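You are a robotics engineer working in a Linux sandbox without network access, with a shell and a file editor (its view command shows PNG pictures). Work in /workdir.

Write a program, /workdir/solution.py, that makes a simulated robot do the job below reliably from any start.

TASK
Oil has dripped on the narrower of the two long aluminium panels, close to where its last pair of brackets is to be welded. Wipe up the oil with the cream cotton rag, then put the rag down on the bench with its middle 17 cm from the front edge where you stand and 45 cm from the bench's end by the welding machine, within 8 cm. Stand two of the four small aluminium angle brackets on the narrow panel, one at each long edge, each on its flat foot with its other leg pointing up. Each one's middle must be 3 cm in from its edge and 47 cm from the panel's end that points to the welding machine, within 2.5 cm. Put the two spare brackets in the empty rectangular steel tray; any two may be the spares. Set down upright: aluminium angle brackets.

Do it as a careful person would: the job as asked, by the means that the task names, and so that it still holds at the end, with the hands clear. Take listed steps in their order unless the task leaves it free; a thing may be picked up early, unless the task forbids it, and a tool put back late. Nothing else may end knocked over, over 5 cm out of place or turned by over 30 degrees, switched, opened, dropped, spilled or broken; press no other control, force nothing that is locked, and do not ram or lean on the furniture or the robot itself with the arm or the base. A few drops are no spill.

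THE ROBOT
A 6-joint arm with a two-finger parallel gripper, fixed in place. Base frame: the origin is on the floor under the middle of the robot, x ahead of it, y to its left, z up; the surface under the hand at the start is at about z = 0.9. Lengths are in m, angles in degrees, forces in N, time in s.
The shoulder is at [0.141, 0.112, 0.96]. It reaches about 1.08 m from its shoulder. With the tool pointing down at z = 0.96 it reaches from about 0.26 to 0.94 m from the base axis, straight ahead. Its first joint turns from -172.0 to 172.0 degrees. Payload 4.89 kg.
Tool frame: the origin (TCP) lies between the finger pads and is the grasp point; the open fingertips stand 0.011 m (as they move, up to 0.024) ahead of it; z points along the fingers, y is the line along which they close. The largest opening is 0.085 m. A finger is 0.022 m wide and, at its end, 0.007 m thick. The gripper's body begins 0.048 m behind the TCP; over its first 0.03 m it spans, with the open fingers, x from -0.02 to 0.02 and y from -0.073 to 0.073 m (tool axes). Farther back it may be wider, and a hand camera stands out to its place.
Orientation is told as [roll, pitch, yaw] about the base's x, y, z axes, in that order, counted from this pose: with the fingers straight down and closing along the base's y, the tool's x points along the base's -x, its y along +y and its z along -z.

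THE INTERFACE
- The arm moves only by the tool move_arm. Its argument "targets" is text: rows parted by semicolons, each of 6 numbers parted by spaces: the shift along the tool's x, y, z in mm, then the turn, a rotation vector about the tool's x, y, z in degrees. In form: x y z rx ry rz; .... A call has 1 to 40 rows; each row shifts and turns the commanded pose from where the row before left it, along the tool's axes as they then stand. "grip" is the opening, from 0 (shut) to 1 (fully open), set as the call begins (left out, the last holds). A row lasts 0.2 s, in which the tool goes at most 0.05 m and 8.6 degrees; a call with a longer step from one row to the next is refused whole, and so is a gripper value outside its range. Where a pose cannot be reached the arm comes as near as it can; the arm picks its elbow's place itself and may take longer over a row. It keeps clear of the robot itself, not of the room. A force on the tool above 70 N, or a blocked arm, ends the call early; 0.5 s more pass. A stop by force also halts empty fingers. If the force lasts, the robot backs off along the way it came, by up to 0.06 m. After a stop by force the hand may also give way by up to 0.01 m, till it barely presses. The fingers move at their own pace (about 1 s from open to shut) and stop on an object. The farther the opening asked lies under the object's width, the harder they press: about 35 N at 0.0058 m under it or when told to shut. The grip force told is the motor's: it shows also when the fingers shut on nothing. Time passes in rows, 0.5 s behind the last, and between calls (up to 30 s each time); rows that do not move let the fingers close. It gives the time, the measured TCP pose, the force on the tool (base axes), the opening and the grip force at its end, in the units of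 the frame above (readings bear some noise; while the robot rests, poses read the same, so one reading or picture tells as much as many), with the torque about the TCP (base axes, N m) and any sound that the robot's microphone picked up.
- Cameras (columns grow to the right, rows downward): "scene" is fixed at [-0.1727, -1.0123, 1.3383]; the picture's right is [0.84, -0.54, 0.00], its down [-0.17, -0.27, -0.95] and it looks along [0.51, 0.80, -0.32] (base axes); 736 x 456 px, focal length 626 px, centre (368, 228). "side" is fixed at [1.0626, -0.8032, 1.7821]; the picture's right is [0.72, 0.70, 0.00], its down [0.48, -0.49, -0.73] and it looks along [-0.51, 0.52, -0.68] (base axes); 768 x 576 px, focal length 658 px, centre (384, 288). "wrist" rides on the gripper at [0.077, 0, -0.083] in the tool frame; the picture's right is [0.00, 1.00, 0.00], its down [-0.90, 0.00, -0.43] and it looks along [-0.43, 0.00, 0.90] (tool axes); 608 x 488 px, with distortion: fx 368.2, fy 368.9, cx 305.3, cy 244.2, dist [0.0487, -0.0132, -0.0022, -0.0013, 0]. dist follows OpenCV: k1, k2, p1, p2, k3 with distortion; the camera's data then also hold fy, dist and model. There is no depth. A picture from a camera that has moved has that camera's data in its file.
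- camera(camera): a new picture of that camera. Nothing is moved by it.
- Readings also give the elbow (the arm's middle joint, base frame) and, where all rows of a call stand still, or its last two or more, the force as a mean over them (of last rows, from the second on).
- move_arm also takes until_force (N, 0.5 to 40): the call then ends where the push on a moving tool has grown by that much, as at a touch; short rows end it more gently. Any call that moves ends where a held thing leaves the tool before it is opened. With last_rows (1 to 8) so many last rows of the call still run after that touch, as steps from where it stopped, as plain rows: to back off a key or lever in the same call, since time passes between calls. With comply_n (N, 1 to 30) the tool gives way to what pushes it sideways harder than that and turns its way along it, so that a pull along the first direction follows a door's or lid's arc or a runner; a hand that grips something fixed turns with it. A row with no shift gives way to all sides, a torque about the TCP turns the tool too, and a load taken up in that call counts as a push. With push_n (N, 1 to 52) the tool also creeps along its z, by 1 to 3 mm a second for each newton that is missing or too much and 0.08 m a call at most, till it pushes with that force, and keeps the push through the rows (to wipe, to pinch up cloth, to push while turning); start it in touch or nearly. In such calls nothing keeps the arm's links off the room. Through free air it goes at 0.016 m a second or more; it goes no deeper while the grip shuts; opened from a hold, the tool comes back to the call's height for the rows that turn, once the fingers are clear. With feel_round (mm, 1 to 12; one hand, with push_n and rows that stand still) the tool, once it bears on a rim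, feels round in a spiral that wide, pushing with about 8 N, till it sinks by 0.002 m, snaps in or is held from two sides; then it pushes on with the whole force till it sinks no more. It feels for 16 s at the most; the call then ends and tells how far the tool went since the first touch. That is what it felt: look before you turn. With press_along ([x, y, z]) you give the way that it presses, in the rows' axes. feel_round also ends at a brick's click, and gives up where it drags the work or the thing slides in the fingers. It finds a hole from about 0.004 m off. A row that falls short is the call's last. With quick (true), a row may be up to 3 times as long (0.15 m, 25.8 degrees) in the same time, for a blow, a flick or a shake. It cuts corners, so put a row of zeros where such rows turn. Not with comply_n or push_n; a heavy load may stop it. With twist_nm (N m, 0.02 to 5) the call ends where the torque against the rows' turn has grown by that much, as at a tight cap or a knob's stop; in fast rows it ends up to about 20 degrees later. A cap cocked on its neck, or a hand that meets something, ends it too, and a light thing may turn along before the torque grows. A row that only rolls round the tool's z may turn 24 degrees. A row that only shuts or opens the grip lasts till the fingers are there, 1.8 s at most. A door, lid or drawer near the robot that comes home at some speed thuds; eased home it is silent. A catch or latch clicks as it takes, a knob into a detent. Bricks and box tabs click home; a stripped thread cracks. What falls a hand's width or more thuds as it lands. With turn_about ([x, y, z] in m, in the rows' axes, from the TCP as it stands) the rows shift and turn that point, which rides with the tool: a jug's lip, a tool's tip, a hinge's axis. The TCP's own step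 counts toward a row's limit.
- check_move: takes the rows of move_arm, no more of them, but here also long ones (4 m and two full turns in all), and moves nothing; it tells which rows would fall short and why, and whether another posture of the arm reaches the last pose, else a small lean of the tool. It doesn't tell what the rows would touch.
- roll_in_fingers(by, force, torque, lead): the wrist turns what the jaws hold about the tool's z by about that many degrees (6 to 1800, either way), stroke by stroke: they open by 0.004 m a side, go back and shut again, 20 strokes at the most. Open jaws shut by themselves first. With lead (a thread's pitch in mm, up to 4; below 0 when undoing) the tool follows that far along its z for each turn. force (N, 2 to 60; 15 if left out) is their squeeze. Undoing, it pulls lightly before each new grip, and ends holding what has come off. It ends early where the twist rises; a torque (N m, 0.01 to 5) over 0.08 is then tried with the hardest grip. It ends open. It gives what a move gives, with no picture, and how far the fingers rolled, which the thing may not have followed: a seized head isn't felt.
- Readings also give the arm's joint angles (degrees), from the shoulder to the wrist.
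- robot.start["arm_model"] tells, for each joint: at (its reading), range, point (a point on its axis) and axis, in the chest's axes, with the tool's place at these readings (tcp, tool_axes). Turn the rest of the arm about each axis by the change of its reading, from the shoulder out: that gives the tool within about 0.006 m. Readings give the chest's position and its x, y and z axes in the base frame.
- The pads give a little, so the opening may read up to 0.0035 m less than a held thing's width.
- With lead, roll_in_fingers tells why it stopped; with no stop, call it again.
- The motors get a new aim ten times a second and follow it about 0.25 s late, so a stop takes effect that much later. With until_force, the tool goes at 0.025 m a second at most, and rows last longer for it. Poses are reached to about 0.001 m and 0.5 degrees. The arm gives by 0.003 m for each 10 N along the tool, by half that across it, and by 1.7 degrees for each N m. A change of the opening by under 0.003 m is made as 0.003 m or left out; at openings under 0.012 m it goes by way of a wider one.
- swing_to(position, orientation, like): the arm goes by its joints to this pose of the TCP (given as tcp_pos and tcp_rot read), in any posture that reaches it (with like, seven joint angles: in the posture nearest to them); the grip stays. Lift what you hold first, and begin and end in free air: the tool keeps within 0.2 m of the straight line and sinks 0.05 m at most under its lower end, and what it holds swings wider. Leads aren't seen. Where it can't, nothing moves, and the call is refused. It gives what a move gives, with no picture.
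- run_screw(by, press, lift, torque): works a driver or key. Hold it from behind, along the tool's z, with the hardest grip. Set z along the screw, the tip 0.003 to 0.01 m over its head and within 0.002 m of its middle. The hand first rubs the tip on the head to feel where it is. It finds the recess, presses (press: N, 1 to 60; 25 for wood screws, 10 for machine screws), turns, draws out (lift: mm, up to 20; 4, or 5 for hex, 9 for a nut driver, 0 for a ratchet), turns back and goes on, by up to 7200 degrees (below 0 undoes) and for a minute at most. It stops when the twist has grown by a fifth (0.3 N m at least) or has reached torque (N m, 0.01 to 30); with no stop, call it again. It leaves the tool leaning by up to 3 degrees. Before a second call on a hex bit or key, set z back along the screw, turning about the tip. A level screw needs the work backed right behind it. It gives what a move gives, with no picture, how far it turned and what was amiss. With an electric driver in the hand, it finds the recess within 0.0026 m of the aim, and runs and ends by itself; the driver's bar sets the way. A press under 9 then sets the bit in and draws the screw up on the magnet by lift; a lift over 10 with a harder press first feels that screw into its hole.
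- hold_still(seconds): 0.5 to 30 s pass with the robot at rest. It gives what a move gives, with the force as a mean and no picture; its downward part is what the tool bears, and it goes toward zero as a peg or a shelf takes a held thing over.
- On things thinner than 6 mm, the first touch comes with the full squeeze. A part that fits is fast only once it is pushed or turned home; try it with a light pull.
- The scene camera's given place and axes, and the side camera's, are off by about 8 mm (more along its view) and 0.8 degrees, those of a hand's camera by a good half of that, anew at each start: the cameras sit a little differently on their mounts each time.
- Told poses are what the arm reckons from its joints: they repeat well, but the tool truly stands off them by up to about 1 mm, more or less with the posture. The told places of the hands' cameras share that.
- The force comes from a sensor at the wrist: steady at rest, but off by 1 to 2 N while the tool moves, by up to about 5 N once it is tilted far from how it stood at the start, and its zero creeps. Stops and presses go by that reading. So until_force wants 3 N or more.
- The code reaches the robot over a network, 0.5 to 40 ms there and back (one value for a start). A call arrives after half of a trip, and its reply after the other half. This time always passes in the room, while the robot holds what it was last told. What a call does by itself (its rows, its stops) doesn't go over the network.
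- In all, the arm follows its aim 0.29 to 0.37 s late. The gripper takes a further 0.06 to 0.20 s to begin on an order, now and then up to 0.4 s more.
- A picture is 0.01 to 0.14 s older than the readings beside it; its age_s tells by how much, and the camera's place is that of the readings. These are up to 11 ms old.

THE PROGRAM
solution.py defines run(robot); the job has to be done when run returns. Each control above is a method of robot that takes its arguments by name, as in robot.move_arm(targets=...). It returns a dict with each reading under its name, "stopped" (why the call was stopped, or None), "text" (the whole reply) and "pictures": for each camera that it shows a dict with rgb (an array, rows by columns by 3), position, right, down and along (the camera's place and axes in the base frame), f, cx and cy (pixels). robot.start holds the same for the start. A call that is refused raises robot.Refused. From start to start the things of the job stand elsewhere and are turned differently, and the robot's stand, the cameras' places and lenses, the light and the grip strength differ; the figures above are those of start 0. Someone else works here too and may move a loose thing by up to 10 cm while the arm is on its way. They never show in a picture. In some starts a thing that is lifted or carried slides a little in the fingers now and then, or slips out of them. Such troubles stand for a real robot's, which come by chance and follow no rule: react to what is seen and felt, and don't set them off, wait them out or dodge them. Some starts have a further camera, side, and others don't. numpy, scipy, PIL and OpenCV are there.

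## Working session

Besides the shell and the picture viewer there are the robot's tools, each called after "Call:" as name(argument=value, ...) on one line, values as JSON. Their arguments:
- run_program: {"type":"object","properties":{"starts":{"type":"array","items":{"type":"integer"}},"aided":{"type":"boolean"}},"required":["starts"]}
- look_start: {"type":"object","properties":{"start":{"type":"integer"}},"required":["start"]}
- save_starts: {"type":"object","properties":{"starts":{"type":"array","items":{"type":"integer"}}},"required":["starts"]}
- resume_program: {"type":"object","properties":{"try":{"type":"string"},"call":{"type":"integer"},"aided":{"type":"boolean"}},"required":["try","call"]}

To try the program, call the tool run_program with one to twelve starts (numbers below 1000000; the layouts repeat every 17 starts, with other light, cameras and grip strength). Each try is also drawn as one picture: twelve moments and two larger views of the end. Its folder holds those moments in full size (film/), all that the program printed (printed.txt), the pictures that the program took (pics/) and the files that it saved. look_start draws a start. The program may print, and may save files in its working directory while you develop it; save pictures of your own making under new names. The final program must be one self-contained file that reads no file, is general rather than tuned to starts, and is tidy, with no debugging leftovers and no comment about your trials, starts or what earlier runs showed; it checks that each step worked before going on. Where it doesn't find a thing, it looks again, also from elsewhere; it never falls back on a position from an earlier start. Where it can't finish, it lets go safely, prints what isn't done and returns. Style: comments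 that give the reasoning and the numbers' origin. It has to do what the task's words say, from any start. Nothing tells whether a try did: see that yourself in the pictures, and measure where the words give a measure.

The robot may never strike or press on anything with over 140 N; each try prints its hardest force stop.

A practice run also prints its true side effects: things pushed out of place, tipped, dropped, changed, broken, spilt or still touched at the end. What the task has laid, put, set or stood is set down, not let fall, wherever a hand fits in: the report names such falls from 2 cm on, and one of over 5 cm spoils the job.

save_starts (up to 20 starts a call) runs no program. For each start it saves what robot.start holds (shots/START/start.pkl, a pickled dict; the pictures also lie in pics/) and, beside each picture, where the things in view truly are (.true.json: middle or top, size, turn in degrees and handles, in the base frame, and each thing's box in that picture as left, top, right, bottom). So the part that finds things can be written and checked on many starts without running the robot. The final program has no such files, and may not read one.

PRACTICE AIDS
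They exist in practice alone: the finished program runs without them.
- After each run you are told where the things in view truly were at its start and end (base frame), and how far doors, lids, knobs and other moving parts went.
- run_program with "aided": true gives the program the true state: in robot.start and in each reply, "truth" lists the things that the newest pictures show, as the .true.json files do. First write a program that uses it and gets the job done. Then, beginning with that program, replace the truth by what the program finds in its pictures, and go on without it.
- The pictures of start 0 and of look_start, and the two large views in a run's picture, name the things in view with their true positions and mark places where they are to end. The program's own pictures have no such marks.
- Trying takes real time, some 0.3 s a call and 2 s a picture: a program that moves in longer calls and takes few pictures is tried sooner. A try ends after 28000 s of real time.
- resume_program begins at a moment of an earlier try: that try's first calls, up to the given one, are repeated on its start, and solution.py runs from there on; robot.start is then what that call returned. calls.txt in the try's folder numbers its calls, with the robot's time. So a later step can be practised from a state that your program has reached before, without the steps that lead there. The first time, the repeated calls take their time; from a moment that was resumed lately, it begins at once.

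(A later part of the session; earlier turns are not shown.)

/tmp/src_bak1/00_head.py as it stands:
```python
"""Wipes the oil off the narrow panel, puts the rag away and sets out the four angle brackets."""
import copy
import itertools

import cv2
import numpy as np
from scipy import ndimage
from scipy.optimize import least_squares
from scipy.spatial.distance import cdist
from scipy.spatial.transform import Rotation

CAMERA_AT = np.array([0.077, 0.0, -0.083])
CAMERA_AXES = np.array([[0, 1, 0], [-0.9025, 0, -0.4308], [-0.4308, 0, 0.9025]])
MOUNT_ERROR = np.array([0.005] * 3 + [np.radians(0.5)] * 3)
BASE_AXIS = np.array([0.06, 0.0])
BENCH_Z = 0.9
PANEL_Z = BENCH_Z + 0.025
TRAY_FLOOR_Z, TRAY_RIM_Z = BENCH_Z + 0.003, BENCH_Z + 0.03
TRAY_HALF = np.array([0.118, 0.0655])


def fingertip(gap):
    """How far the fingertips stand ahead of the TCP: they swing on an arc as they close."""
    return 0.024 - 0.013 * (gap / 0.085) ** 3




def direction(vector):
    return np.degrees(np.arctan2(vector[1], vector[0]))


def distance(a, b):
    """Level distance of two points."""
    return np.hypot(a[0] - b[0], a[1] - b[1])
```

```bash
cd /workdir && wc -l src/*.py && cat src/00_head.py src/10_view.py src/20_bench.py
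```

```text
   51 src/00_head.py
  181 src/10_view.py
   96 src/20_bench.py
   85 src/25_things.py
  240 src/30_bracket.py
   89 src/40_arm.py
  509 src/50_job.py
 1251 total
"""Wipes the oil off the narrow panel, puts the rag away and sets out the four angle brackets.

Everything is found with the hand camera. Its mount is calibrated on the bench's stains, the goals
are measured from the panel's and the bench's edges, and each bracket is located by fitting its
shape to the pictures. Things are set down by touch, and each step is looked at before the next.
Lengths are in metres, angles in degrees and forces in newtons.
"""
import copy
import itertools

import cv2
import numpy as np
from scipy import ndimage
from scipy.optimize import least_squares
from scipy.spatial.distance import cdist
from scipy.spatial.transform import Rotation

# From the robot's description: the hand camera's place and its right, down and along in the tool
# frame, how far its mount may be off (shift, turn), the first joint's axis and the widest opening.
CAMERA_AT = np.array([0.077, 0.0, -0.083])
CAMERA_AXES = np.array([[0, 1, 0], [-0.9025, 0, -0.4308], [-0.4308, 0, 0.9025]])
MOUNT_ERROR = np.array([0.005] * 3 + [np.radians(0.5)] * 3)
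BASE_AXIS = np.array([0.06, 0.0])
WIDEST = 0.085

# The bench's height, and the sizes of the panel (25 mm thick) and the tray (240 x 135 x 30 mm).
BENCH_Z = 0.9
PANEL_Z = BENCH_Z + 0.025
TRAY_FLOOR_Z, TRAY_RIM_Z = BENCH_Z + 0.003, BENCH_Z + 0.03
TRAY_HALF = np.array([0.118, 0.0655])  # to the middle of its walls

# From the task: the rag's distances from the bench's end and front edge, and the brackets' from
# the panel's end and long edges.
RAG_FROM_END, RAG_FROM_FRONT = 0.45, 0.17
BRACKET_FROM_END, BRACKET_FROM_EDGE = 0.47, 0.03


def fingertip(gap):
    """How far the fingertips stand ahead of the TCP: on an arc, from 0.011 when open to 0.024 when shut."""
    return 0.024 - 0.013 * (gap / WIDEST) ** 3


def direction(vector):
    return np.degrees(np.arctan2(vector[1], vector[0]))


def distance(a, b):
    """Level distance of two points."""
    return np.hypot(a[0] - b[0], a[1] - b[1])


# ---------------------------------------------------------------- pictures

class View:
    """One picture of the hand camera, with the geometry to measure in it."""

    def __init__(self, picture, gap, mount=None):
        self.picture, self.gap = picture, gap
        self.rgb = np.asarray(picture["rgb"]).astype(np.float32)
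        self.told_place = np.array(picture["position"], float)
        self.told_axes = np.array([picture[k] for k in ("right", "down", "along")], float)
        self.K = np.array([[picture["f"], 0, picture["cx"]],
                           [0, picture.get("fy", picture["f"]), picture["cy"]], [0, 0, 1.0]])
        self.dist = np.array(picture.get("dist", np.zeros(5)), float)
        self.set_mount(np.zeros(6) if mount is None else mount)
        self.free = self._free_of_fingers(0.011 if mount is None else 0.003)
        # The logarithm makes a contrast independent of the light's strength.
        self.tone = np.log(self.rgb.mean(2) + 25)
        smooth = cv2.GaussianBlur(self.tone, (0, 0), 0.9)
        self.slope = np.dstack([cv2.Sobel(smooth, cv2.CV_32F, *d) / 8 for d in ((1, 0), (0, 1))])
        self.slope *= self.free[..., None]
        red, green, blue = np.log(cv2.GaussianBlur(self.rgb, (0, 0), 1.2) + 10).transpose(2, 0, 1)
        self.pinkness = (red + blue) / 2 - green
        # Where a glare fills a colour channel, the hue tells nothing.
        self.redness, self.yellowness = np.where(self.rgb.max(2) < 245, [red - green, (red + green) / 2 - blue], np.nan)

    def set_mount(self, mount):
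        """Corrects the told pose by a shift and a turn, both in the camera's axes."""
        self.shift, self.turn = mount[:3], Rotation.from_rotvec(mount[3:]).as_matrix()
        self.place = self.told_place + self.shift @ self.told_axes
        self.axes = self.turn @ self.told_axes

    def _pixels(self, q):
        depth = np.maximum(q[..., 2], 1e-3)
        # Far outside the picture the lens polynomial would fold back into it.
        x, y = np.clip(q[..., 0] / depth, -1.4, 1.4), np.clip(q[..., 1] / depth, -1.4, 1.4)
        k1, k2, p1, p2, k3 = self.dist
        r = x * x + y * y
        gain = 1 + r * (k1 + r * (k2 + r * k3))
        return np.stack([(x * gain + 2 * p1 * x * y + p2 * (r + 2 * x * x)) * self.K[0, 0] + self.K[0, 2],
                         (y * gain + 2 * p2 * x * y + p1 * (r + 2 * y * y)) * self.K[1, 1] + self.K[1, 2]], -1)

    def _free_of_fingers(self, margin):
        """Mask of the pixels that the gripper cannot cover at this opening."""
        free = np.ones(self.rgb.shape[:2], np.uint8)
        # Sections of a finger: z along the tool, its half width and its thickness there.
        tip = fingertip(self.gap)
        sections = [(tip + margin / 2, 0.011, 0.007), (tip - 0.01, 0.012, 0.015), (tip - 0.04, 0.014, 0.022),
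                    (tip - 0.055, 0.016, 0.06)]
        for side in (-1, 1):
            for pair in zip(sections, sections[1:]):
                corners = np.array([(sign * (half + margin), side * (self.gap / 2 + y), z) for z, half, thick in pair
                                    for sign in (-1, 1) for y in (-margin, thick + margin)])
                outline = self._pixels(((corners - CAMERA_AT) @ CAMERA_AXES.T - self.shift) @ self.turn.T)
                cv2.fillConvexPoly(free, cv2.convexHull(outline.astype(np.int32)), 0)
        free[int(0.9 * len(free)):] = 0
        free[:2] = free[:, :2] = free[:, -2:] = 0
        return free.astype(np.float32)

    def project(self, points):
        return self._pixels((np.asarray(points) - self.place) @ self.axes.T)

    def rays(self, pixels):
        """Directions of these pixels in the camera's axes."""
        flat = cv2.undistortPoints(np.asarray(pixels, float).reshape(-1, 1, 2), self.K, self.dist)
        return np.c_[flat.reshape(-1, 2), np.ones(len(flat))]

    def on_level(self, rays, z):
        along = rays @ self.axes
        return self.place + along * ((z - self.place[2]) / along[:, 2])[:, None]

    def sees(self, point):
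        return sample(self.free, self.project([point]))[0] > 0.99

    def plan(self, grid, z, layer):
        """The layer as it would look from straight above if all lay at height z; NaN where unseen."""
        at = self.project(grid.points(z)).astype(np.float32)
        image = cv2.remap(layer, at, None, cv2.INTER_LINEAR)
        image[cv2.remap(self.free, at, None, cv2.INTER_LINEAR) < 0.99] = np.nan
        return image


def sample(image, at):
    """Values of the image at any array of pixel positions, 0 outside of it."""
    flat = at.reshape(-1, 2).astype(np.float32)
    # OpenCV takes the positions as a picture, whose sides must stay short.
    padded = np.zeros((-(-len(flat) // 1024), 1024, 2), np.float32)
    padded.reshape(-1, 2)[:len(flat)] = flat
    values = cv2.remap(image, padded, None, cv2.INTER_LINEAR)
    return values.reshape((-1,) + image.shape[2:])[:len(flat)].reshape(at.shape[:-1] + image.shape[2:])


class Frame:
    """Level axes: u and v from an origin in the base frame. They may be left-handed."""

    def __init__(self, origin=(0, 0), axes=np.eye(2)):
        self.origin, self.axes = np.array(origin, float), np.array(axes, float)

    def world(self, u, v, z):
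        u, v, z = np.broadcast_arrays(u, v, z)
        xy = self.origin + np.stack([u, v], -1) @ self.axes
        return np.concatenate([xy, z[..., None]], -1)

    def local(self, point):
        return (np.asarray(point)[..., :2] - self.origin) @ self.axes.T

    @property
    def yaw(self):
        return np.degrees(np.arctan2(self.axes[0, 1], self.axes[0, 0]))


class Grid:
    """A raster in a frame: columns run along u, rows along v."""

    def __init__(self, frame, u_range, v_range, cell):
        self.frame, self.cell = frame, cell
        self.u, self.v = np.arange(*u_range, cell), np.arange(*v_range, cell)

    def points(self, z):
        return self.frame.world(self.u[None, :], self.v[:, None], z)

    def point(self, column, row, z):
        return self.frame.world(self.u[0] + column * self.cell, self.v[0] + row * self.cell, z)


def blur(image, sigma):
    """Gaussian blur that leaves unseen (NaN) cells out."""
    seen = np.isfinite(image).astype(np.float32)
    total = cv2.GaussianBlur(np.nan_to_num(image), (0, 0), sigma)
    return np.where(seen > 0, total / np.maximum(cv2.GaussianBlur(seen, (0, 0), sigma), 1e-6), np.nan)


def calibrate_mount(views, grid, level):
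    """Finds how the hand camera sits on its mount.

    The bench's stains have to fall on the same spots of its top in all pictures. Patches are
    matched between overlapping pictures, and the shift and turn that make them agree are fitted.
    """
    half, reach = 14, 12  # cells: the patch's half size, and how far the mount's error can shift it
    plans = []
    for view in views:
        tone = view.plan(grid, level, view.tone)
        plans.append(blur(tone, 1.0) - blur(tone, 6.0))
    pairs = []
    for i, j in itertools.combinations(range(len(views)), 2):
        both = np.isfinite(plans[i] + plans[j]).astype(np.uint8)
        inside = cv2.erode(both, np.ones((2 * (half + reach) + 1,) * 2, np.uint8), borderValue=0)
        here, there = [], []
        for row, col in 16 * np.argwhere(inside[::16, ::16]):
            patch = plans[i][row - half:row + half + 1, col - half:col + half + 1]
            wide = half + reach
            match = cv2.matchTemplate(plans[j][row - wide:row + wide + 1, col - wide:col + wide + 1],
                                      patch, cv2.TM_CCOEFF_NORMED)
            r, c = np.unravel_index(match.argmax(), match.shape)
            # Strong contrasts are edges of things that stand above the bench.
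            if match[r, c] < 0.6 or patch.std() > 0.04 or not 0 < min(r, c) <= max(r, c) < 2 * reach:
                continue
            here.append(grid.point(col, row, level))
            there.append(grid.point(col - reach + summit(match[r], c), row - reach + summit(match[:, c], r), level))
        if here:
            pairs.append([(views[k], views[k].rays(views[k].project(p))) for k, p in ((i, here), (j, there))])

    def misfit(scaled, tolerance):
        for view in views:
            view.set_mount(scaled * MOUNT_ERROR)
        gaps = np.concatenate([(a.on_level(ra, level) - b.on_level(rb, level))[:, :2] for (a, ra), (b, rb) in pairs])
        # False matches count for no more than a gap of the tolerance.
        gaps /= np.sqrt(1 + (gaps ** 2).sum(1, keepdims=True) / tolerance ** 2)
        return np.r_[gaps.ravel() / 0.001, scaled]

    best = np.zeros(6)
    for tolerance in (0.008, 0.003, 0.0015) if pairs else ():
        best = least_squares(misfit, best, args=(tolerance,)).x
    return best * MOUNT_ERROR


def summit(values, i):
    """Position of the peak at index i, between the samples."""
    if not 0 < i < len(values) - 1:
        return float(i)
    left, middle, right = values[i - 1:i + 2]
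    return i + float(np.clip(0.5 * (right - left) / max(2 * middle - left - right, 1e-9), -0.5, 0.5))


# ---------------------------------------------------------------- bench and panel

def merged(plans):
    """The median of several plans of one place, which drops a glint or a thing that one view has."""
    stack = np.sort(np.array(plans), axis=0)  # unseen cells sort last
    count = np.isfinite(stack).sum(0, keepdims=True)
    low, high = (np.take_along_axis(stack, np.maximum(i, 0), 0)[0] for i in ((count - 1) // 2, count // 2))
    return (low + high) / 2


def plan_slopes(views, grid, z):
    """How the brightness rises along u and along v, from cell to cell; 0 where unseen."""
    slopes = [np.gradient(blur(view.plan(grid, z, view.tone), 0.8)) for view in views]
    slopes = [np.nan_to_num(merged([slope[axis] for slope in slopes])) for axis in (1, 0)]
    # Steep slopes are flattened, so that an edge counts by its length more than by its contrast.
    return [slope / np.sqrt(1 + abs(slope) / 0.05) for slope in slopes]


def long_edges_frame(views):
    """Axes at the robot with u along the longest straight edges in view and v across, toward them."""
    grid = Grid(Frame(BASE_AXIS), (-0.6, 1.1), (-1.1, 1.1), 0.003)
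    along_x, along_y = plan_slopes(views, grid, PANEL_Z)
    rows, cols = np.nonzero(np.hypot(along_x, along_y) > 0.02)
    points, slopes = np.c_[grid.u[cols], grid.v[rows]], np.c_[along_x[rows, cols], along_y[rows, cols]]

    def sharpness(angle):
        normal = np.array([np.cos(angle), np.sin(angle)])
        lines = np.bincount(((points @ normal + 2) / 0.001).astype(int), slopes @ normal, 4000)
        return (ndimage.gaussian_filter1d(lines, 2.0) ** 2).sum()

    angle = max(np.radians(np.arange(0, 180, 0.5)), key=sharpness)
    angle = max(angle + np.radians(np.arange(-0.5, 0.5, 0.05)), key=sharpness)
    across = np.array([np.cos(angle), np.sin(angle)])
    across *= np.sign((points @ across).sum() or 1)
    return Frame(BASE_AXIS, [[-across[1], across[0]], across])


def strip_ends(grid, rise, edge, rows):
    """For each u, how clearly a bright strip begins (+) or ends (-) there.

    It takes a step across all of the strip's rows, and a long edge on the bright side only.
    """
    step = np.median(rise[rows], axis=0)
    window = int(0.08 / grid.cell)
    onset = np.correlate(edge, np.r_[-np.ones(window), 0, np.ones(window)] / window, "same")
    return np.sign(step) * np.sqrt(np.maximum(step * onset, 0))


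class Bench(Frame):
    """Axes from the narrow panel's near corner: u runs along the panel, v across it, away from the robot.

    width is the panel's; front is the v of the bench's front edge, and end the u of the bench's end
    beyond the panel's, or None while that is not in the pictures.
    """

    def __init__(self, origin, axes, width, front, end):
        super().__init__(origin, axes)
        self.width, self.front, self.end = width, front, end

    def levels_near(self, point, radius=0.02):
        """The heights of what a thing within the radius could lie on."""
        inside = self.local(point).min()
        return [BENCH_Z] * bool(inside < radius) + [PANEL_Z] * bool(inside > -radius)


def find_bench(views):
    """Measures the bench and the narrow panel, or gives None if the pictures do not show them."""
    frame = long_edges_frame(views)
    grid = Grid(frame, (-1.1, 1.1), (0.05, 1.1), 0.003)
    rise_u, rise_v = plan_slopes(views, grid, PANEL_Z)
    profile = rise_v.sum(1)

    # The narrow panel is a bright strip of about 0.15 m; the wide one measures over 0.2 m.
    gaps = range(int(0.11 / grid.cell), int(0.19 / grid.cell))
    near, far = max(((i, i + gap) for gap in gaps for i in range(len(profile) - gap)),
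                    key=lambda pair: max(profile[pair[0]], 0) * max(-profile[pair[1]], 0))
    edges = (rise_v[near - 1:near + 2].max(0) - rise_v[far - 1:far + 2].min(0)) / 2
    ends = strip_ends(grid, rise_u, edges, slice(near + 3, far - 2))
    # The panel is 3 m long, so its only end in reach is the one by the welding machine.
    column = abs(ends).argmax()
    way = np.sign(ends[column])
    if abs(ends[column]) < 0.015 or near * grid.cell < 0.2:
        return None
    near_v, far_v = grid.v[0] + grid.cell * np.array([summit(profile, near), summit(-profile, far)])
    end_u = grid.u[0] + grid.cell * summit(way * rise_u[near + 3:far - 2].mean(0), column)

    # The bench's top is brighter than the floor.
    rise_u, rise_v = plan_slopes(views, grid, BENCH_Z)
    front = rise_v[:near - int(0.15 / grid.cell)].sum(1).argmax()
    ends = way * strip_ends(grid, rise_u, rise_v[max(front - 1, 0):front + 2].max(0), slice(front + 2, front + 25))
    ends[way * (grid.u - end_u) > 0] = 0
    bench_end = way * (grid.u[ends.argmax()] - end_u) if ends.max() > 0.012 else None
    return Bench(frame.world(end_u, near_v, 0.0)[:2], frame.axes * [[way], [1]], far_v - near_v,
                 grid.v[front] - near_v, bench_end)
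```

```bash
cd /workdir && cat src/25_things.py src/30_bracket.py
```

```text
# ---------------------------------------------------------------- oil, rag and tray

def disc(radius):
    return cv2.getStructuringElement(cv2.MORPH_ELLIPSE, (2 * radius + 1,) * 2)


def find_oil(views, bench):
    """The (u, v) of all oily spots on the narrow panel."""
    grid = Grid(bench, (0.01, 0.9), (0.006, bench.width - 0.006), 0.002)
    oily = np.zeros((len(grid.v), len(grid.u)), bool)
    for view in views:
        yellow, red = (blur(view.plan(grid, PANEL_Z, layer), 1.0) for layer in (view.yellowness, view.redness))
        if np.isfinite(yellow).any():
            # Oil is yellower than the metal by 0.15 and more; the rag is yellow too, but also redder.
            oily |= (yellow > np.nanmedian(yellow) + 0.06) & (red < np.nanmedian(red) + 0.015)
    rows, cols = np.nonzero(cv2.morphologyEx(oily.astype(np.uint8), cv2.MORPH_OPEN, disc(1)))
    return np.c_[grid.u[cols], grid.v[rows]]


def hues(views, grid, z):
    """Plans of the redness and the pinkness."""
    return [merged([view.plan(grid, z, getattr(view, hue)) for view in views]) for hue in ("redness", "pinkness")]


def bench_hues(views, bench):
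    """The hues that the bench's top has for this camera in this light."""
    grid = Grid(bench, (-0.5, 0.7), (bench.front + 0.01, -0.04), 0.005)
    return [np.nanmedian(plan) for plan in hues(views, grid, BENCH_Z)]


def find_rag(views, bench, plain):
    """The rag's middle and the point deepest inside its outline, flat or crumpled; or None."""
    grid = Grid(bench, (-0.55, 0.85), (bench.front + 0.01, 0.35), 0.003)
    red, pink = (blur(plan, 1.5) - np.float32(hue) for plan, hue in zip(hues(views, grid, BENCH_Z + 0.01), plain))
    # The cloth is redder than the bench by 0.027 and pinker by 0.013. Rust is only redder, and bare
    # metal only pinker. The red pad and the cork are redder by over 0.1.
    cream = (red > 0.015) & (red < 0.08)
    sure = (cream & (red > 0.019) & (pink > 0.007)).astype(np.uint8)
    patches = cv2.morphologyEx(cv2.dilate(sure, disc(3)) * cream, cv2.MORPH_CLOSE, disc(2))
    patches = cv2.morphologyEx(patches, cv2.MORPH_OPEN, disc(5))
    # Where the fingers have pinched it, a narrow waist can part it in two.
    labels, count = ndimage.label(cv2.dilate(patches, disc(5)))
    labels *= patches
    areas = ndimage.sum(sure, labels, range(1, count + 1)) * grid.cell ** 2
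    for i in np.argsort(-areas):
        cloth = (labels == i + 1).astype(np.uint8)
        around = cv2.dilate(cloth, disc(6)) > cv2.dilate(cloth, disc(1))
        # Crumpled, it still covers about 0.006 square metres. A lamp's glare has no such outline.
        if areas[i] > 0.002 and np.nanmedian(red[cloth > 0]) > np.nanmedian(red[around]) + 0.015:
            break
    else:
        return None
    depth = ndimage.distance_transform_edt(ndimage.binary_fill_holes(cloth))
    deepest = np.unravel_index(ndimage.gaussian_filter(depth, 4).argmax(), depth.shape)
    return [grid.point(col, row, BENCH_Z) for row, col in (ndimage.center_of_mass(cloth), deepest)]


def find_tray(views, bench):
    """Axes in the tray's middle, with u along it and away from the robot; or None."""
    grid = Grid(bench, (0.0, 1.1), (bench.front - 0.1, 0.05), 0.002)
    # The rim is a thin bright line, and only on a plan at its height do the views agree on it.
    lines = []
    for view in views:
        tone = view.plan(grid, TRAY_RIM_Z, cv2.GaussianBlur(view.tone, (0, 0), 0.7))
        ridge = cv2.morphologyEx(np.nan_to_num(tone, nan=9.0), cv2.MORPH_TOPHAT, disc(2))
        lines.append(np.where(np.isfinite(tone), cv2.dilate(np.minimum(ridge / 0.12, 1), disc(1)), np.nan))
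    lines = np.nan_to_num(merged(lines), nan=0.2).astype(np.float32)
    half = int(np.hypot(*TRAY_HALF) / grid.cell) + 2
    best, tray = 0.0, None
    for angle in np.radians(np.arange(0, 180, 2)):
        axes = np.array([[np.cos(angle), np.sin(angle)], [-np.sin(angle), np.cos(angle)]])
        spokes, score = TRAY_HALF[:, None] * axes / grid.cell, 1.0
        for out, along in (spokes, spokes[::-1], -spokes, -spokes[::-1]):
            side = np.zeros((2 * half + 1,) * 2, np.float32)
            cv2.line(side, *(np.rint(half + out + end * along).astype(int) for end in (-0.9, 0.9)), 1.0)
            # A product, so that it takes all four sides.
            score = score * cv2.filter2D(lines, -1, side / side.sum(), borderType=cv2.BORDER_CONSTANT)
        if score.max() > best:
            row, col = np.unravel_index(score.argmax(), score.shape)
            best, tray = score.max(), Frame(grid.point(col, row, 0.0)[:2], axes @ bench.axes)
    if best < 0.42 ** 4:
        return None
    return Frame(tray.origin, tray.axes * np.sign((tray.origin - BASE_AXIS) @ tray.axes[0]))
# ---------------------------------------------------------------- brackets

# A bracket's own axes start in the middle of its 50 x 25 x 27 mm box: x runs along it, y toward
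# the leg, z up the leg. Foot and leg are 3 mm plates; the leg ends in a round bead of 6 mm.
HALF_LENGTH = 0.025
BEAD = np.array([0.0, 0.0095, 0.0105])
SECTION = np.array([(-0.0125, -0.0135), (0.0095, -0.0135), (0.0095, 0.0075)]
                   + [BEAD[1:] + 0.003 * np.array([np.cos(a), np.sin(a)]) for a in np.radians(range(-60, 181, 30))]
                   + [(0.0065, -0.0105), (-0.0125, -0.0105)])
ROUNDED = np.array([False] * 3 + [True] * 9 + [False] * 2)
CORNERS = np.array([(x, y, z) for x in (-HALF_LENGTH, HALF_LENGTH) for y, z in SECTION])
# The ways in which that shape can rest on a level top, as turns from the upright one.
RESTS = {"upright": Rotation.identity(),
         "on its leg": Rotation.from_euler("x", -82.5, degrees=True),
         "heel up": Rotation.from_euler("x", 130.7, degrees=True),
         "on one end": Rotation.from_euler("y", 90, degrees=True),
         "on the other end": Rotation.from_euler("y", -90, degrees=True)}


def edge_model():
    """Points on the bracket's edges: place, direction, length, the two faces' normals, roundness."""
    sides = np.roll(SECTION, -1, 0) - SECTION
    lengths = np.linalg.norm(sides, axis=1)
    ways = np.c_[np.zeros(len(sides)), sides / lengths[:, None]]
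    normals = np.cross(ways, [1.0, 0, 0])
    rows = []
    for i, corner in enumerate(SECTION):
        for x in np.linspace(-0.9, 0.9, 10) * HALF_LENGTH:
            rows.append([x, *corner, 1, 0, 0, HALF_LENGTH / 5, *normals[i - 1], *normals[i], ROUNDED[i]])
        # A line that runs on past the ends is the edge of a panel, the bench or the tray: it counts against.
        for x in (-0.038, -0.031, 0.031, 0.038):
            rows.append([x, *corner, 1, 0, 0, -HALF_LENGTH / 3, *normals[i - 1], *normals[i], ROUNDED[i]])
        count = int(np.ceil(lengths[i] / 0.004))
        for end, k in itertools.product((-1, 1), range(count)):
            rows.append([end * HALF_LENGTH, *(corner + sides[i] * (k + 0.5) / count), *ways[i],
                         lengths[i] / count, end, 0, 0, *normals[i], False])
    rows = np.array(rows, float)
    return rows[:, :3], rows[:, 3:6], rows[:, 6], rows[:, 7:10], rows[:, 10:13], rows[:, 13] > 0


EDGES = edge_model()


def visible_edges(eye):
    """Edge points seen from this place in the bracket's axes, with their direction and weight."""
    points, ways, lengths, normal_a, normal_b, rounded = EDGES
    to_eye = eye - points
    to_eye /= np.linalg.norm(to_eye, axis=1, keepdims=True)
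    front_a, front_b = (normal_a * to_eye).sum(1) > 0, (normal_b * to_eye).sum(1) > 0
    outline = front_a != front_b
    # A crease between two faces in view shows less surely than the outline does.
    weight = np.where(outline, 1.0, 0.5 * (front_a & ~rounded))
    weight *= lengths * np.linalg.norm(np.cross(ways, to_eye), axis=1)
    keep = np.flatnonzero(weight)
    x, y, z = (points[keep] + np.arange(0.002, 0.04, 0.002)[:, None, None] * to_eye[keep]).transpose(2, 0, 1)
    in_foot = (abs(y + 0.0015) < 0.0107) & (abs(z + 0.012) < 0.0012)
    in_leg = (abs(y - 0.008) < 0.0012) & (abs(z + 0.0015) < 0.0117)
    in_bead = np.hypot(y - BEAD[1], z - BEAD[2]) < 0.0026
    keep = keep[~((in_foot | in_leg | in_bead) & ((abs(x) < HALF_LENGTH) | (weight[keep] < 0))).any(0)]
    return points[keep], ways[keep], weight[keep]


def edge_support(slope, normal):
    """0 to 1: how clearly the picture has an edge across this normal."""
    across = abs(slope[..., 0] * normal[..., 0] + slope[..., 1] * normal[..., 1])
    along = abs(slope[..., 0] * normal[..., 1] - slope[..., 1] * normal[..., 0])
    # The bench's stains and the camera's grain stay under 0.005 a pixel, true edges pass 0.02.
    excess = np.maximum(across - 1.5 * along - 0.003, 0)
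    return excess / (excess + 0.02)


def edge_pixels(view, points, ways):
    """Where edge points fall in the picture, and the edges' normals there."""
    at = view.project(points)
    step = view.project(points + 0.001 * ways) - at
    step /= np.maximum(np.linalg.norm(step, axis=-1, keepdims=True), 1e-9)
    return at, np.stack([step[..., 1], -step[..., 0]], -1)


class Bracket:
    """A bracket's middle and axes, the way it rests, and how well the pictures bear that out."""

    def __init__(self, middle, axes, rest):
        self.middle, self.axes, self.rest = np.array(middle, float), axes, rest
        self.score = self.support = self.contrast = 0.0
        self.close = False  # measured from close by
        self.set_down = False  # put there by the hand, not fallen there

    def point(self, own):
        return self.middle + own @ self.axes.T

    @property
    def stands(self):
        return self.set_down and self.rest == "upright"

    @property
    def bottom(self):
        return self.point(CORNERS)[:, 2].min()

    @property
    def facing(self):
        """The direction in which it would have to be rolled, or across it if it is upright."""
        return direction(self.axes[:, 1 if self.rest == "upright" else 2])

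    def stands_out(self, views):
        """How much pinker it is than its surroundings, which stray edges do not mimic."""
        contrasts = []
        for view in views:
            shape = np.zeros(view.free.shape, np.uint8)
            cv2.fillConvexPoly(shape, cv2.convexHull(view.project(self.point(CORNERS)).astype(np.int32)), 1)
            around = cv2.dilate(shape, disc(8)) > cv2.dilate(shape, disc(2))
            inside, outside = (view.pinkness[mask * view.free > 0] for mask in (shape, around))
            if len(inside) and len(outside):
                contrasts.append(np.median(inside) - np.median(outside))
        return np.mean(contrasts or [0.0])

    def rate(self, views, middles, axes):
        """Scores a batch of poses close to this one: metres of edge found less those missed."""
        found, total = np.zeros(len(middles)), np.zeros(len(middles))
        for view in views:
            points, ways, weight = visible_edges((view.place - self.middle) @ self.axes)
            turned = axes.transpose(0, 2, 1)
            at, normal = edge_pixels(view, middles[:, None] + points @ turned, ways @ turned)
            found += edge_support(sample(view.slope, at), normal) @ weight
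            total += sample(view.free, at) @ np.maximum(weight, 0)
        return found - 0.2 * total, found / np.maximum(total, 0.08)

    def refine(self, views):
        """Climbs to the best pose nearby, by ever smaller level shifts and turns."""
        random = np.random.default_rng(0)
        for size in 0.002 * 0.7 ** np.arange(7):
            change = random.normal(size=(50, 6)) * [1, 1, 0, 0, 0, 1] * size
            change[0] = 0
            middles = self.middle + change[:, :3]
            axes = Rotation.from_rotvec(change[:, 3:] / HALF_LENGTH).as_matrix() @ self.axes
            score, support = self.rate(views, middles, axes)
            best = score.argmax()
            self.middle, self.axes, self.score, self.support = middles[best], axes[best], score[best], support[best]
        self.contrast = self.stands_out(views)
        return self

    @property
    def evidence(self):
        """About 0.6 and more for a bracket; from close by, under 0.5 for a scratch or a fold of cloth."""
        # On end it shows little more than its thin section.
        return self.support + 10 * min(self.contrast, 0.015) + 0.08 * ("end" in self.rest)


def rough_fits(views, near, radius, attitudes):
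    """The best place within the radius for each attitude (rest, axes, height of the middle)."""
    steps = np.arange(-radius, radius + 1e-6, 0.003)
    shifts = np.stack(np.meshgrid(steps, steps), -1).reshape(-1, 2)
    centre, angles, windows = np.r_[near[:2], attitudes[0][2]], np.arange(12) * np.pi / 12, []
    for view in views:
        jacobian = (view.project(centre + 0.001 * np.eye(3)[:2]) - view.project(centre)) / 0.001
        scale, offsets = np.linalg.norm(jacobian, axis=1).max(), np.rint(shifts @ jacobian).astype(int)
        # The window holds all points of the model, at each of the shifts.
        margin = abs(offsets).max()
        half = margin + int(0.07 * scale)
        corner = np.rint(view.project(centre)) - half
        pixels = corner + np.dstack(np.meshgrid(*[np.arange(2 * half + 1)] * 2))
        slope, free = sample(view.slope, pixels), sample(view.free, pixels)
        # One map for each edge direction, widened so that the raster's steps miss no edge.
        wider = np.ones((2 * round(0.0012 * scale) + 1,) * 2, np.uint8)
        maps = [cv2.dilate(edge_support(slope, np.float32([np.cos(a), np.sin(a)])), wider) - 0.3 * free for a in angles]
        windows.append((view, corner, margin, np.array(maps), offsets))
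    fits = []
    for rest, axes, z in attitudes:
        middle, score = np.r_[near[:2], z], 0
        for view, corner, margin, maps, offsets in windows:
            points, ways, weight = visible_edges((view.place - middle) @ axes)
            at, normal = edge_pixels(view, middle + points @ axes.T, ways @ axes.T)
            layer = np.rint(np.arctan2(normal[:, 1], normal[:, 0]) * 12 / np.pi).astype(int) % 12
            size = maps.shape[1]
            col, row = np.rint(at - corner).astype(int).clip(margin, size - 1 - margin).T
            index = (layer * size + row) * size + col + (offsets @ [1, size])[:, None]
            score = score + maps.ravel()[index] @ weight + 0.3 * weight[weight < 0].sum()
        fit = Bracket(middle + np.r_[shifts[score.argmax()], 0], axes, rest)
        fit.score = score.max()
        fits.append(fit)
    return sorted(fits, key=lambda fit: -fit.score)


def resting(levels, rests=RESTS):
    """All attitudes of a bracket at rest on these levels, in steps of 7.5 degrees of yaw."""
    return [(rest, (Rotation.from_euler("z", yaw, degrees=True) * RESTS[rest]).as_matrix(),
             level - RESTS[rest].apply(CORNERS)[:, 2].min())
            for level in levels for rest in rests for yaw in np.arange(0, 360, 7.5)]


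def fit_bracket(views, near, radius, levels):
    """The resting bracket near that point which explains the pictures best, or None."""
    tried = []
    for fit in rough_fits(views, near, radius, resting(levels)):
        if not any(abs(fit.middle[2] - other.middle[2]) < 1e-4 and np.trace(fit.axes @ other.axes.T) > 2.95
                   for other in tried):
            tried.append(fit)
        if len(tried) == 8:
            break
    return max((fit for fit in tried if fit.refine(views).evidence > 0.54), key=lambda fit: fit.score, default=None)


def peaks(grid, z, layer, least):
    """Places where the layer is strong over a bracket's area, the strongest first."""
    blob = cv2.GaussianBlur(np.nan_to_num(layer), (0, 0), 3)
    cells = np.argwhere((blob == cv2.dilate(blob, disc(7))) & (blob > least))
    return [grid.point(col, row, z) for row, col in sorted(cells, key=lambda cell: -blob[tuple(cell)])]


def likely_spots(views, bench):
    """Places that may hold a bracket, at the height of its middle."""
    # Its metal is pinker than the bench and the tray. So is the robot's base, beyond the front edge.
    grid, z = Grid(bench, (-0.4, 0.9), (bench.front + 0.005, 0.0), 0.003), BENCH_Z + 0.012
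    pink = merged([view.plan(grid, z, view.pinkness) for view in views])
    # Far pinker than any bracket is the red scouring pad.
    pink[cv2.dilate(np.uint8(blur(pink, 2) > np.nanmedian(pink) + 0.1), disc(4)) > 0] = np.nan
    pink = blur(pink, 1.5)
    # What stands out on all sides, unlike the step at a panel's edge.
    ground = cv2.morphologyEx(np.nan_to_num(pink, nan=1.0), cv2.MORPH_OPEN, disc(9))
    spots = peaks(grid, z, pink - ground, 0.004)[:14]

    # The panels can have its very hue, but they are plain: all their own edges run on for long.
    grid, z = Grid(bench, (0.0, 0.9), (-0.01, 0.35), 0.003), PANEL_Z + 0.012
    rough = []
    for view in views:
        steep = np.minimum(np.linalg.norm(view.slope, axis=2), 0.03)
        plan = view.plan(grid, z, cv2.GaussianBlur(steep, (0, 0), 1.5))
        rough.append(plan - cv2.morphologyEx(np.nan_to_num(plan, nan=1.0), cv2.MORPH_OPEN, np.ones((1, 31), np.uint8)))
    return spots + peaks(grid, z, merged(rough), 0.002)[:8]


def find_brackets(views, bench):
    """What looks like a bracket in these pictures, the likeliest first."""
    fits = []
    for spot in likely_spots(views, bench):
        seeing = [view for view in views if view.sees(spot)]
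        fit = seeing and fit_bracket(seeing, spot, 0.018, [spot[2] - 0.012])
        if fit and bench.local(fit.middle)[1] > bench.front - 0.01:
            fits.append(fit)
    return sorted(fits, key=lambda fit: -fit.evidence)
```

```bash
cd /workdir && cat src/40_arm.py
```

```text
# ---------------------------------------------------------------- the arm

TOOL_DOWN = np.diag([-1.0, 1.0, -1.0])
UP = np.array([0.0, 0.0, 1.0])


def turn(axis, degrees):
    return Rotation.from_rotvec(np.radians(degrees) * axis / np.linalg.norm(axis)).as_matrix()


def pointing(yaw, pitch=0.0):
    """Tool axes: fingers down, then swung about their closing line toward the camera's side."""
    return Rotation.from_euler("ZY", [yaw, pitch], degrees=True).as_matrix() @ TOOL_DOWN


def bearing(point):
    return direction(point[:2] - BASE_AXIS)


def handy_yaw(yaw, point, period=180):
    """Of the yaws that differ by the period, the one nearest to the middle of the wrist's range."""
    # The arm's plane passes beside the tool, which puts that middle 20 degrees off the bearing.
    middle = bearing(point) - 20
    return middle + (yaw - middle + period / 2) % period - period / 2


def route(start, end, step):
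    """Poses from one to the other, round the base and never through the end of the wrist's range."""
    ends = []
    for place, axes in (start, end):
        attitude = axes @ TOOL_DOWN
        yaw = direction([attitude[0, 0] + attitude[1, 1], attitude[1, 0] - attitude[0, 1]])
        tilt = Rotation.from_matrix(turn(UP, -yaw) @ attitude).as_rotvec(degrees=True)
        ends.append([bearing(place), np.linalg.norm(place[:2] - BASE_AXIS), place[2], handy_yaw(yaw, place, 360), *tilt])
    change = abs(np.subtract(*ends))
    length = np.linalg.norm([np.radians(change[0]) * max(ends[0][1], ends[1][1]), *change[1:3]])
    count = int(max(length / step, (change[3] + np.linalg.norm(change[4:])) / 8)) + 1
    return [(np.r_[BASE_AXIS, z] + turn(UP, angle) @ [radius, 0, 0],
             turn(UP, yaw) @ Rotation.from_rotvec(tilt, degrees=True).as_matrix() @ TOOL_DOWN)
            for angle, radius, z, yaw, *tilt in np.linspace(*ends, count + 1)[1:]]


def rows_text(poses):
    """The steps from pose to pose, as the robot takes them."""
    rows = [np.r_[1000 * (place - last_place) @ last_axes, Rotation.from_matrix(last_axes.T @ axes).as_rotvec(degrees=True)]
            for (last_place, last_axes), (place, axes) in zip(poses, poses[1:])]
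    return "; ".join(" ".join(f"{value:.3f}" for value in row) for row in rows)


class Arm:
    """Moves the tool through poses (place, axes) given in the base frame."""

    def __init__(self, robot):
        self.robot = robot
        self.note(robot.start)

    def note(self, reply):
        self.place, self.gap = np.array(reply["tcp_pos"], float), reply["finger_gap"]
        self.axes = Rotation.from_euler("xyz", reply["tcp_rot"], degrees=True).as_matrix() @ TOOL_DOWN
        return reply["stopped"]

    def poses(self, way, step):
        poses = [(self.place, self.axes)]
        for pose in way:
            poses += route(poses[-1], pose, step)
        return poses

    def move(self, *way, step=0.048, **options):
        """Goes through the poses; tells why it stopped early, or None."""
        poses = self.poses(way, step)
        for i in range(0, len(poses) - 1, 40):
            stopped = self.note(self.robot.move_arm(targets=rows_text(poses[i:i + 41]), **options))
            if stopped:
                return stopped
        return None

    def reaches(self, *way):
        poses = self.poses(way, 0.1)
        # The check takes long rows, so a few poses of the way will do.
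        few = [poses[i] for i in np.linspace(0, len(poses) - 1, min(len(poses), 12)).astype(int)]
        return "fall short" not in self.robot.check_move(targets=rows_text(few))["text"]

    def stay(self, rows=1, **options):
        return self.note(self.robot.move_arm(targets="; ".join(["0 0 0 0 0 0"] * rows), **options))

    def at_height(self, z):
        return np.r_[self.place[:2], z], self.axes
```

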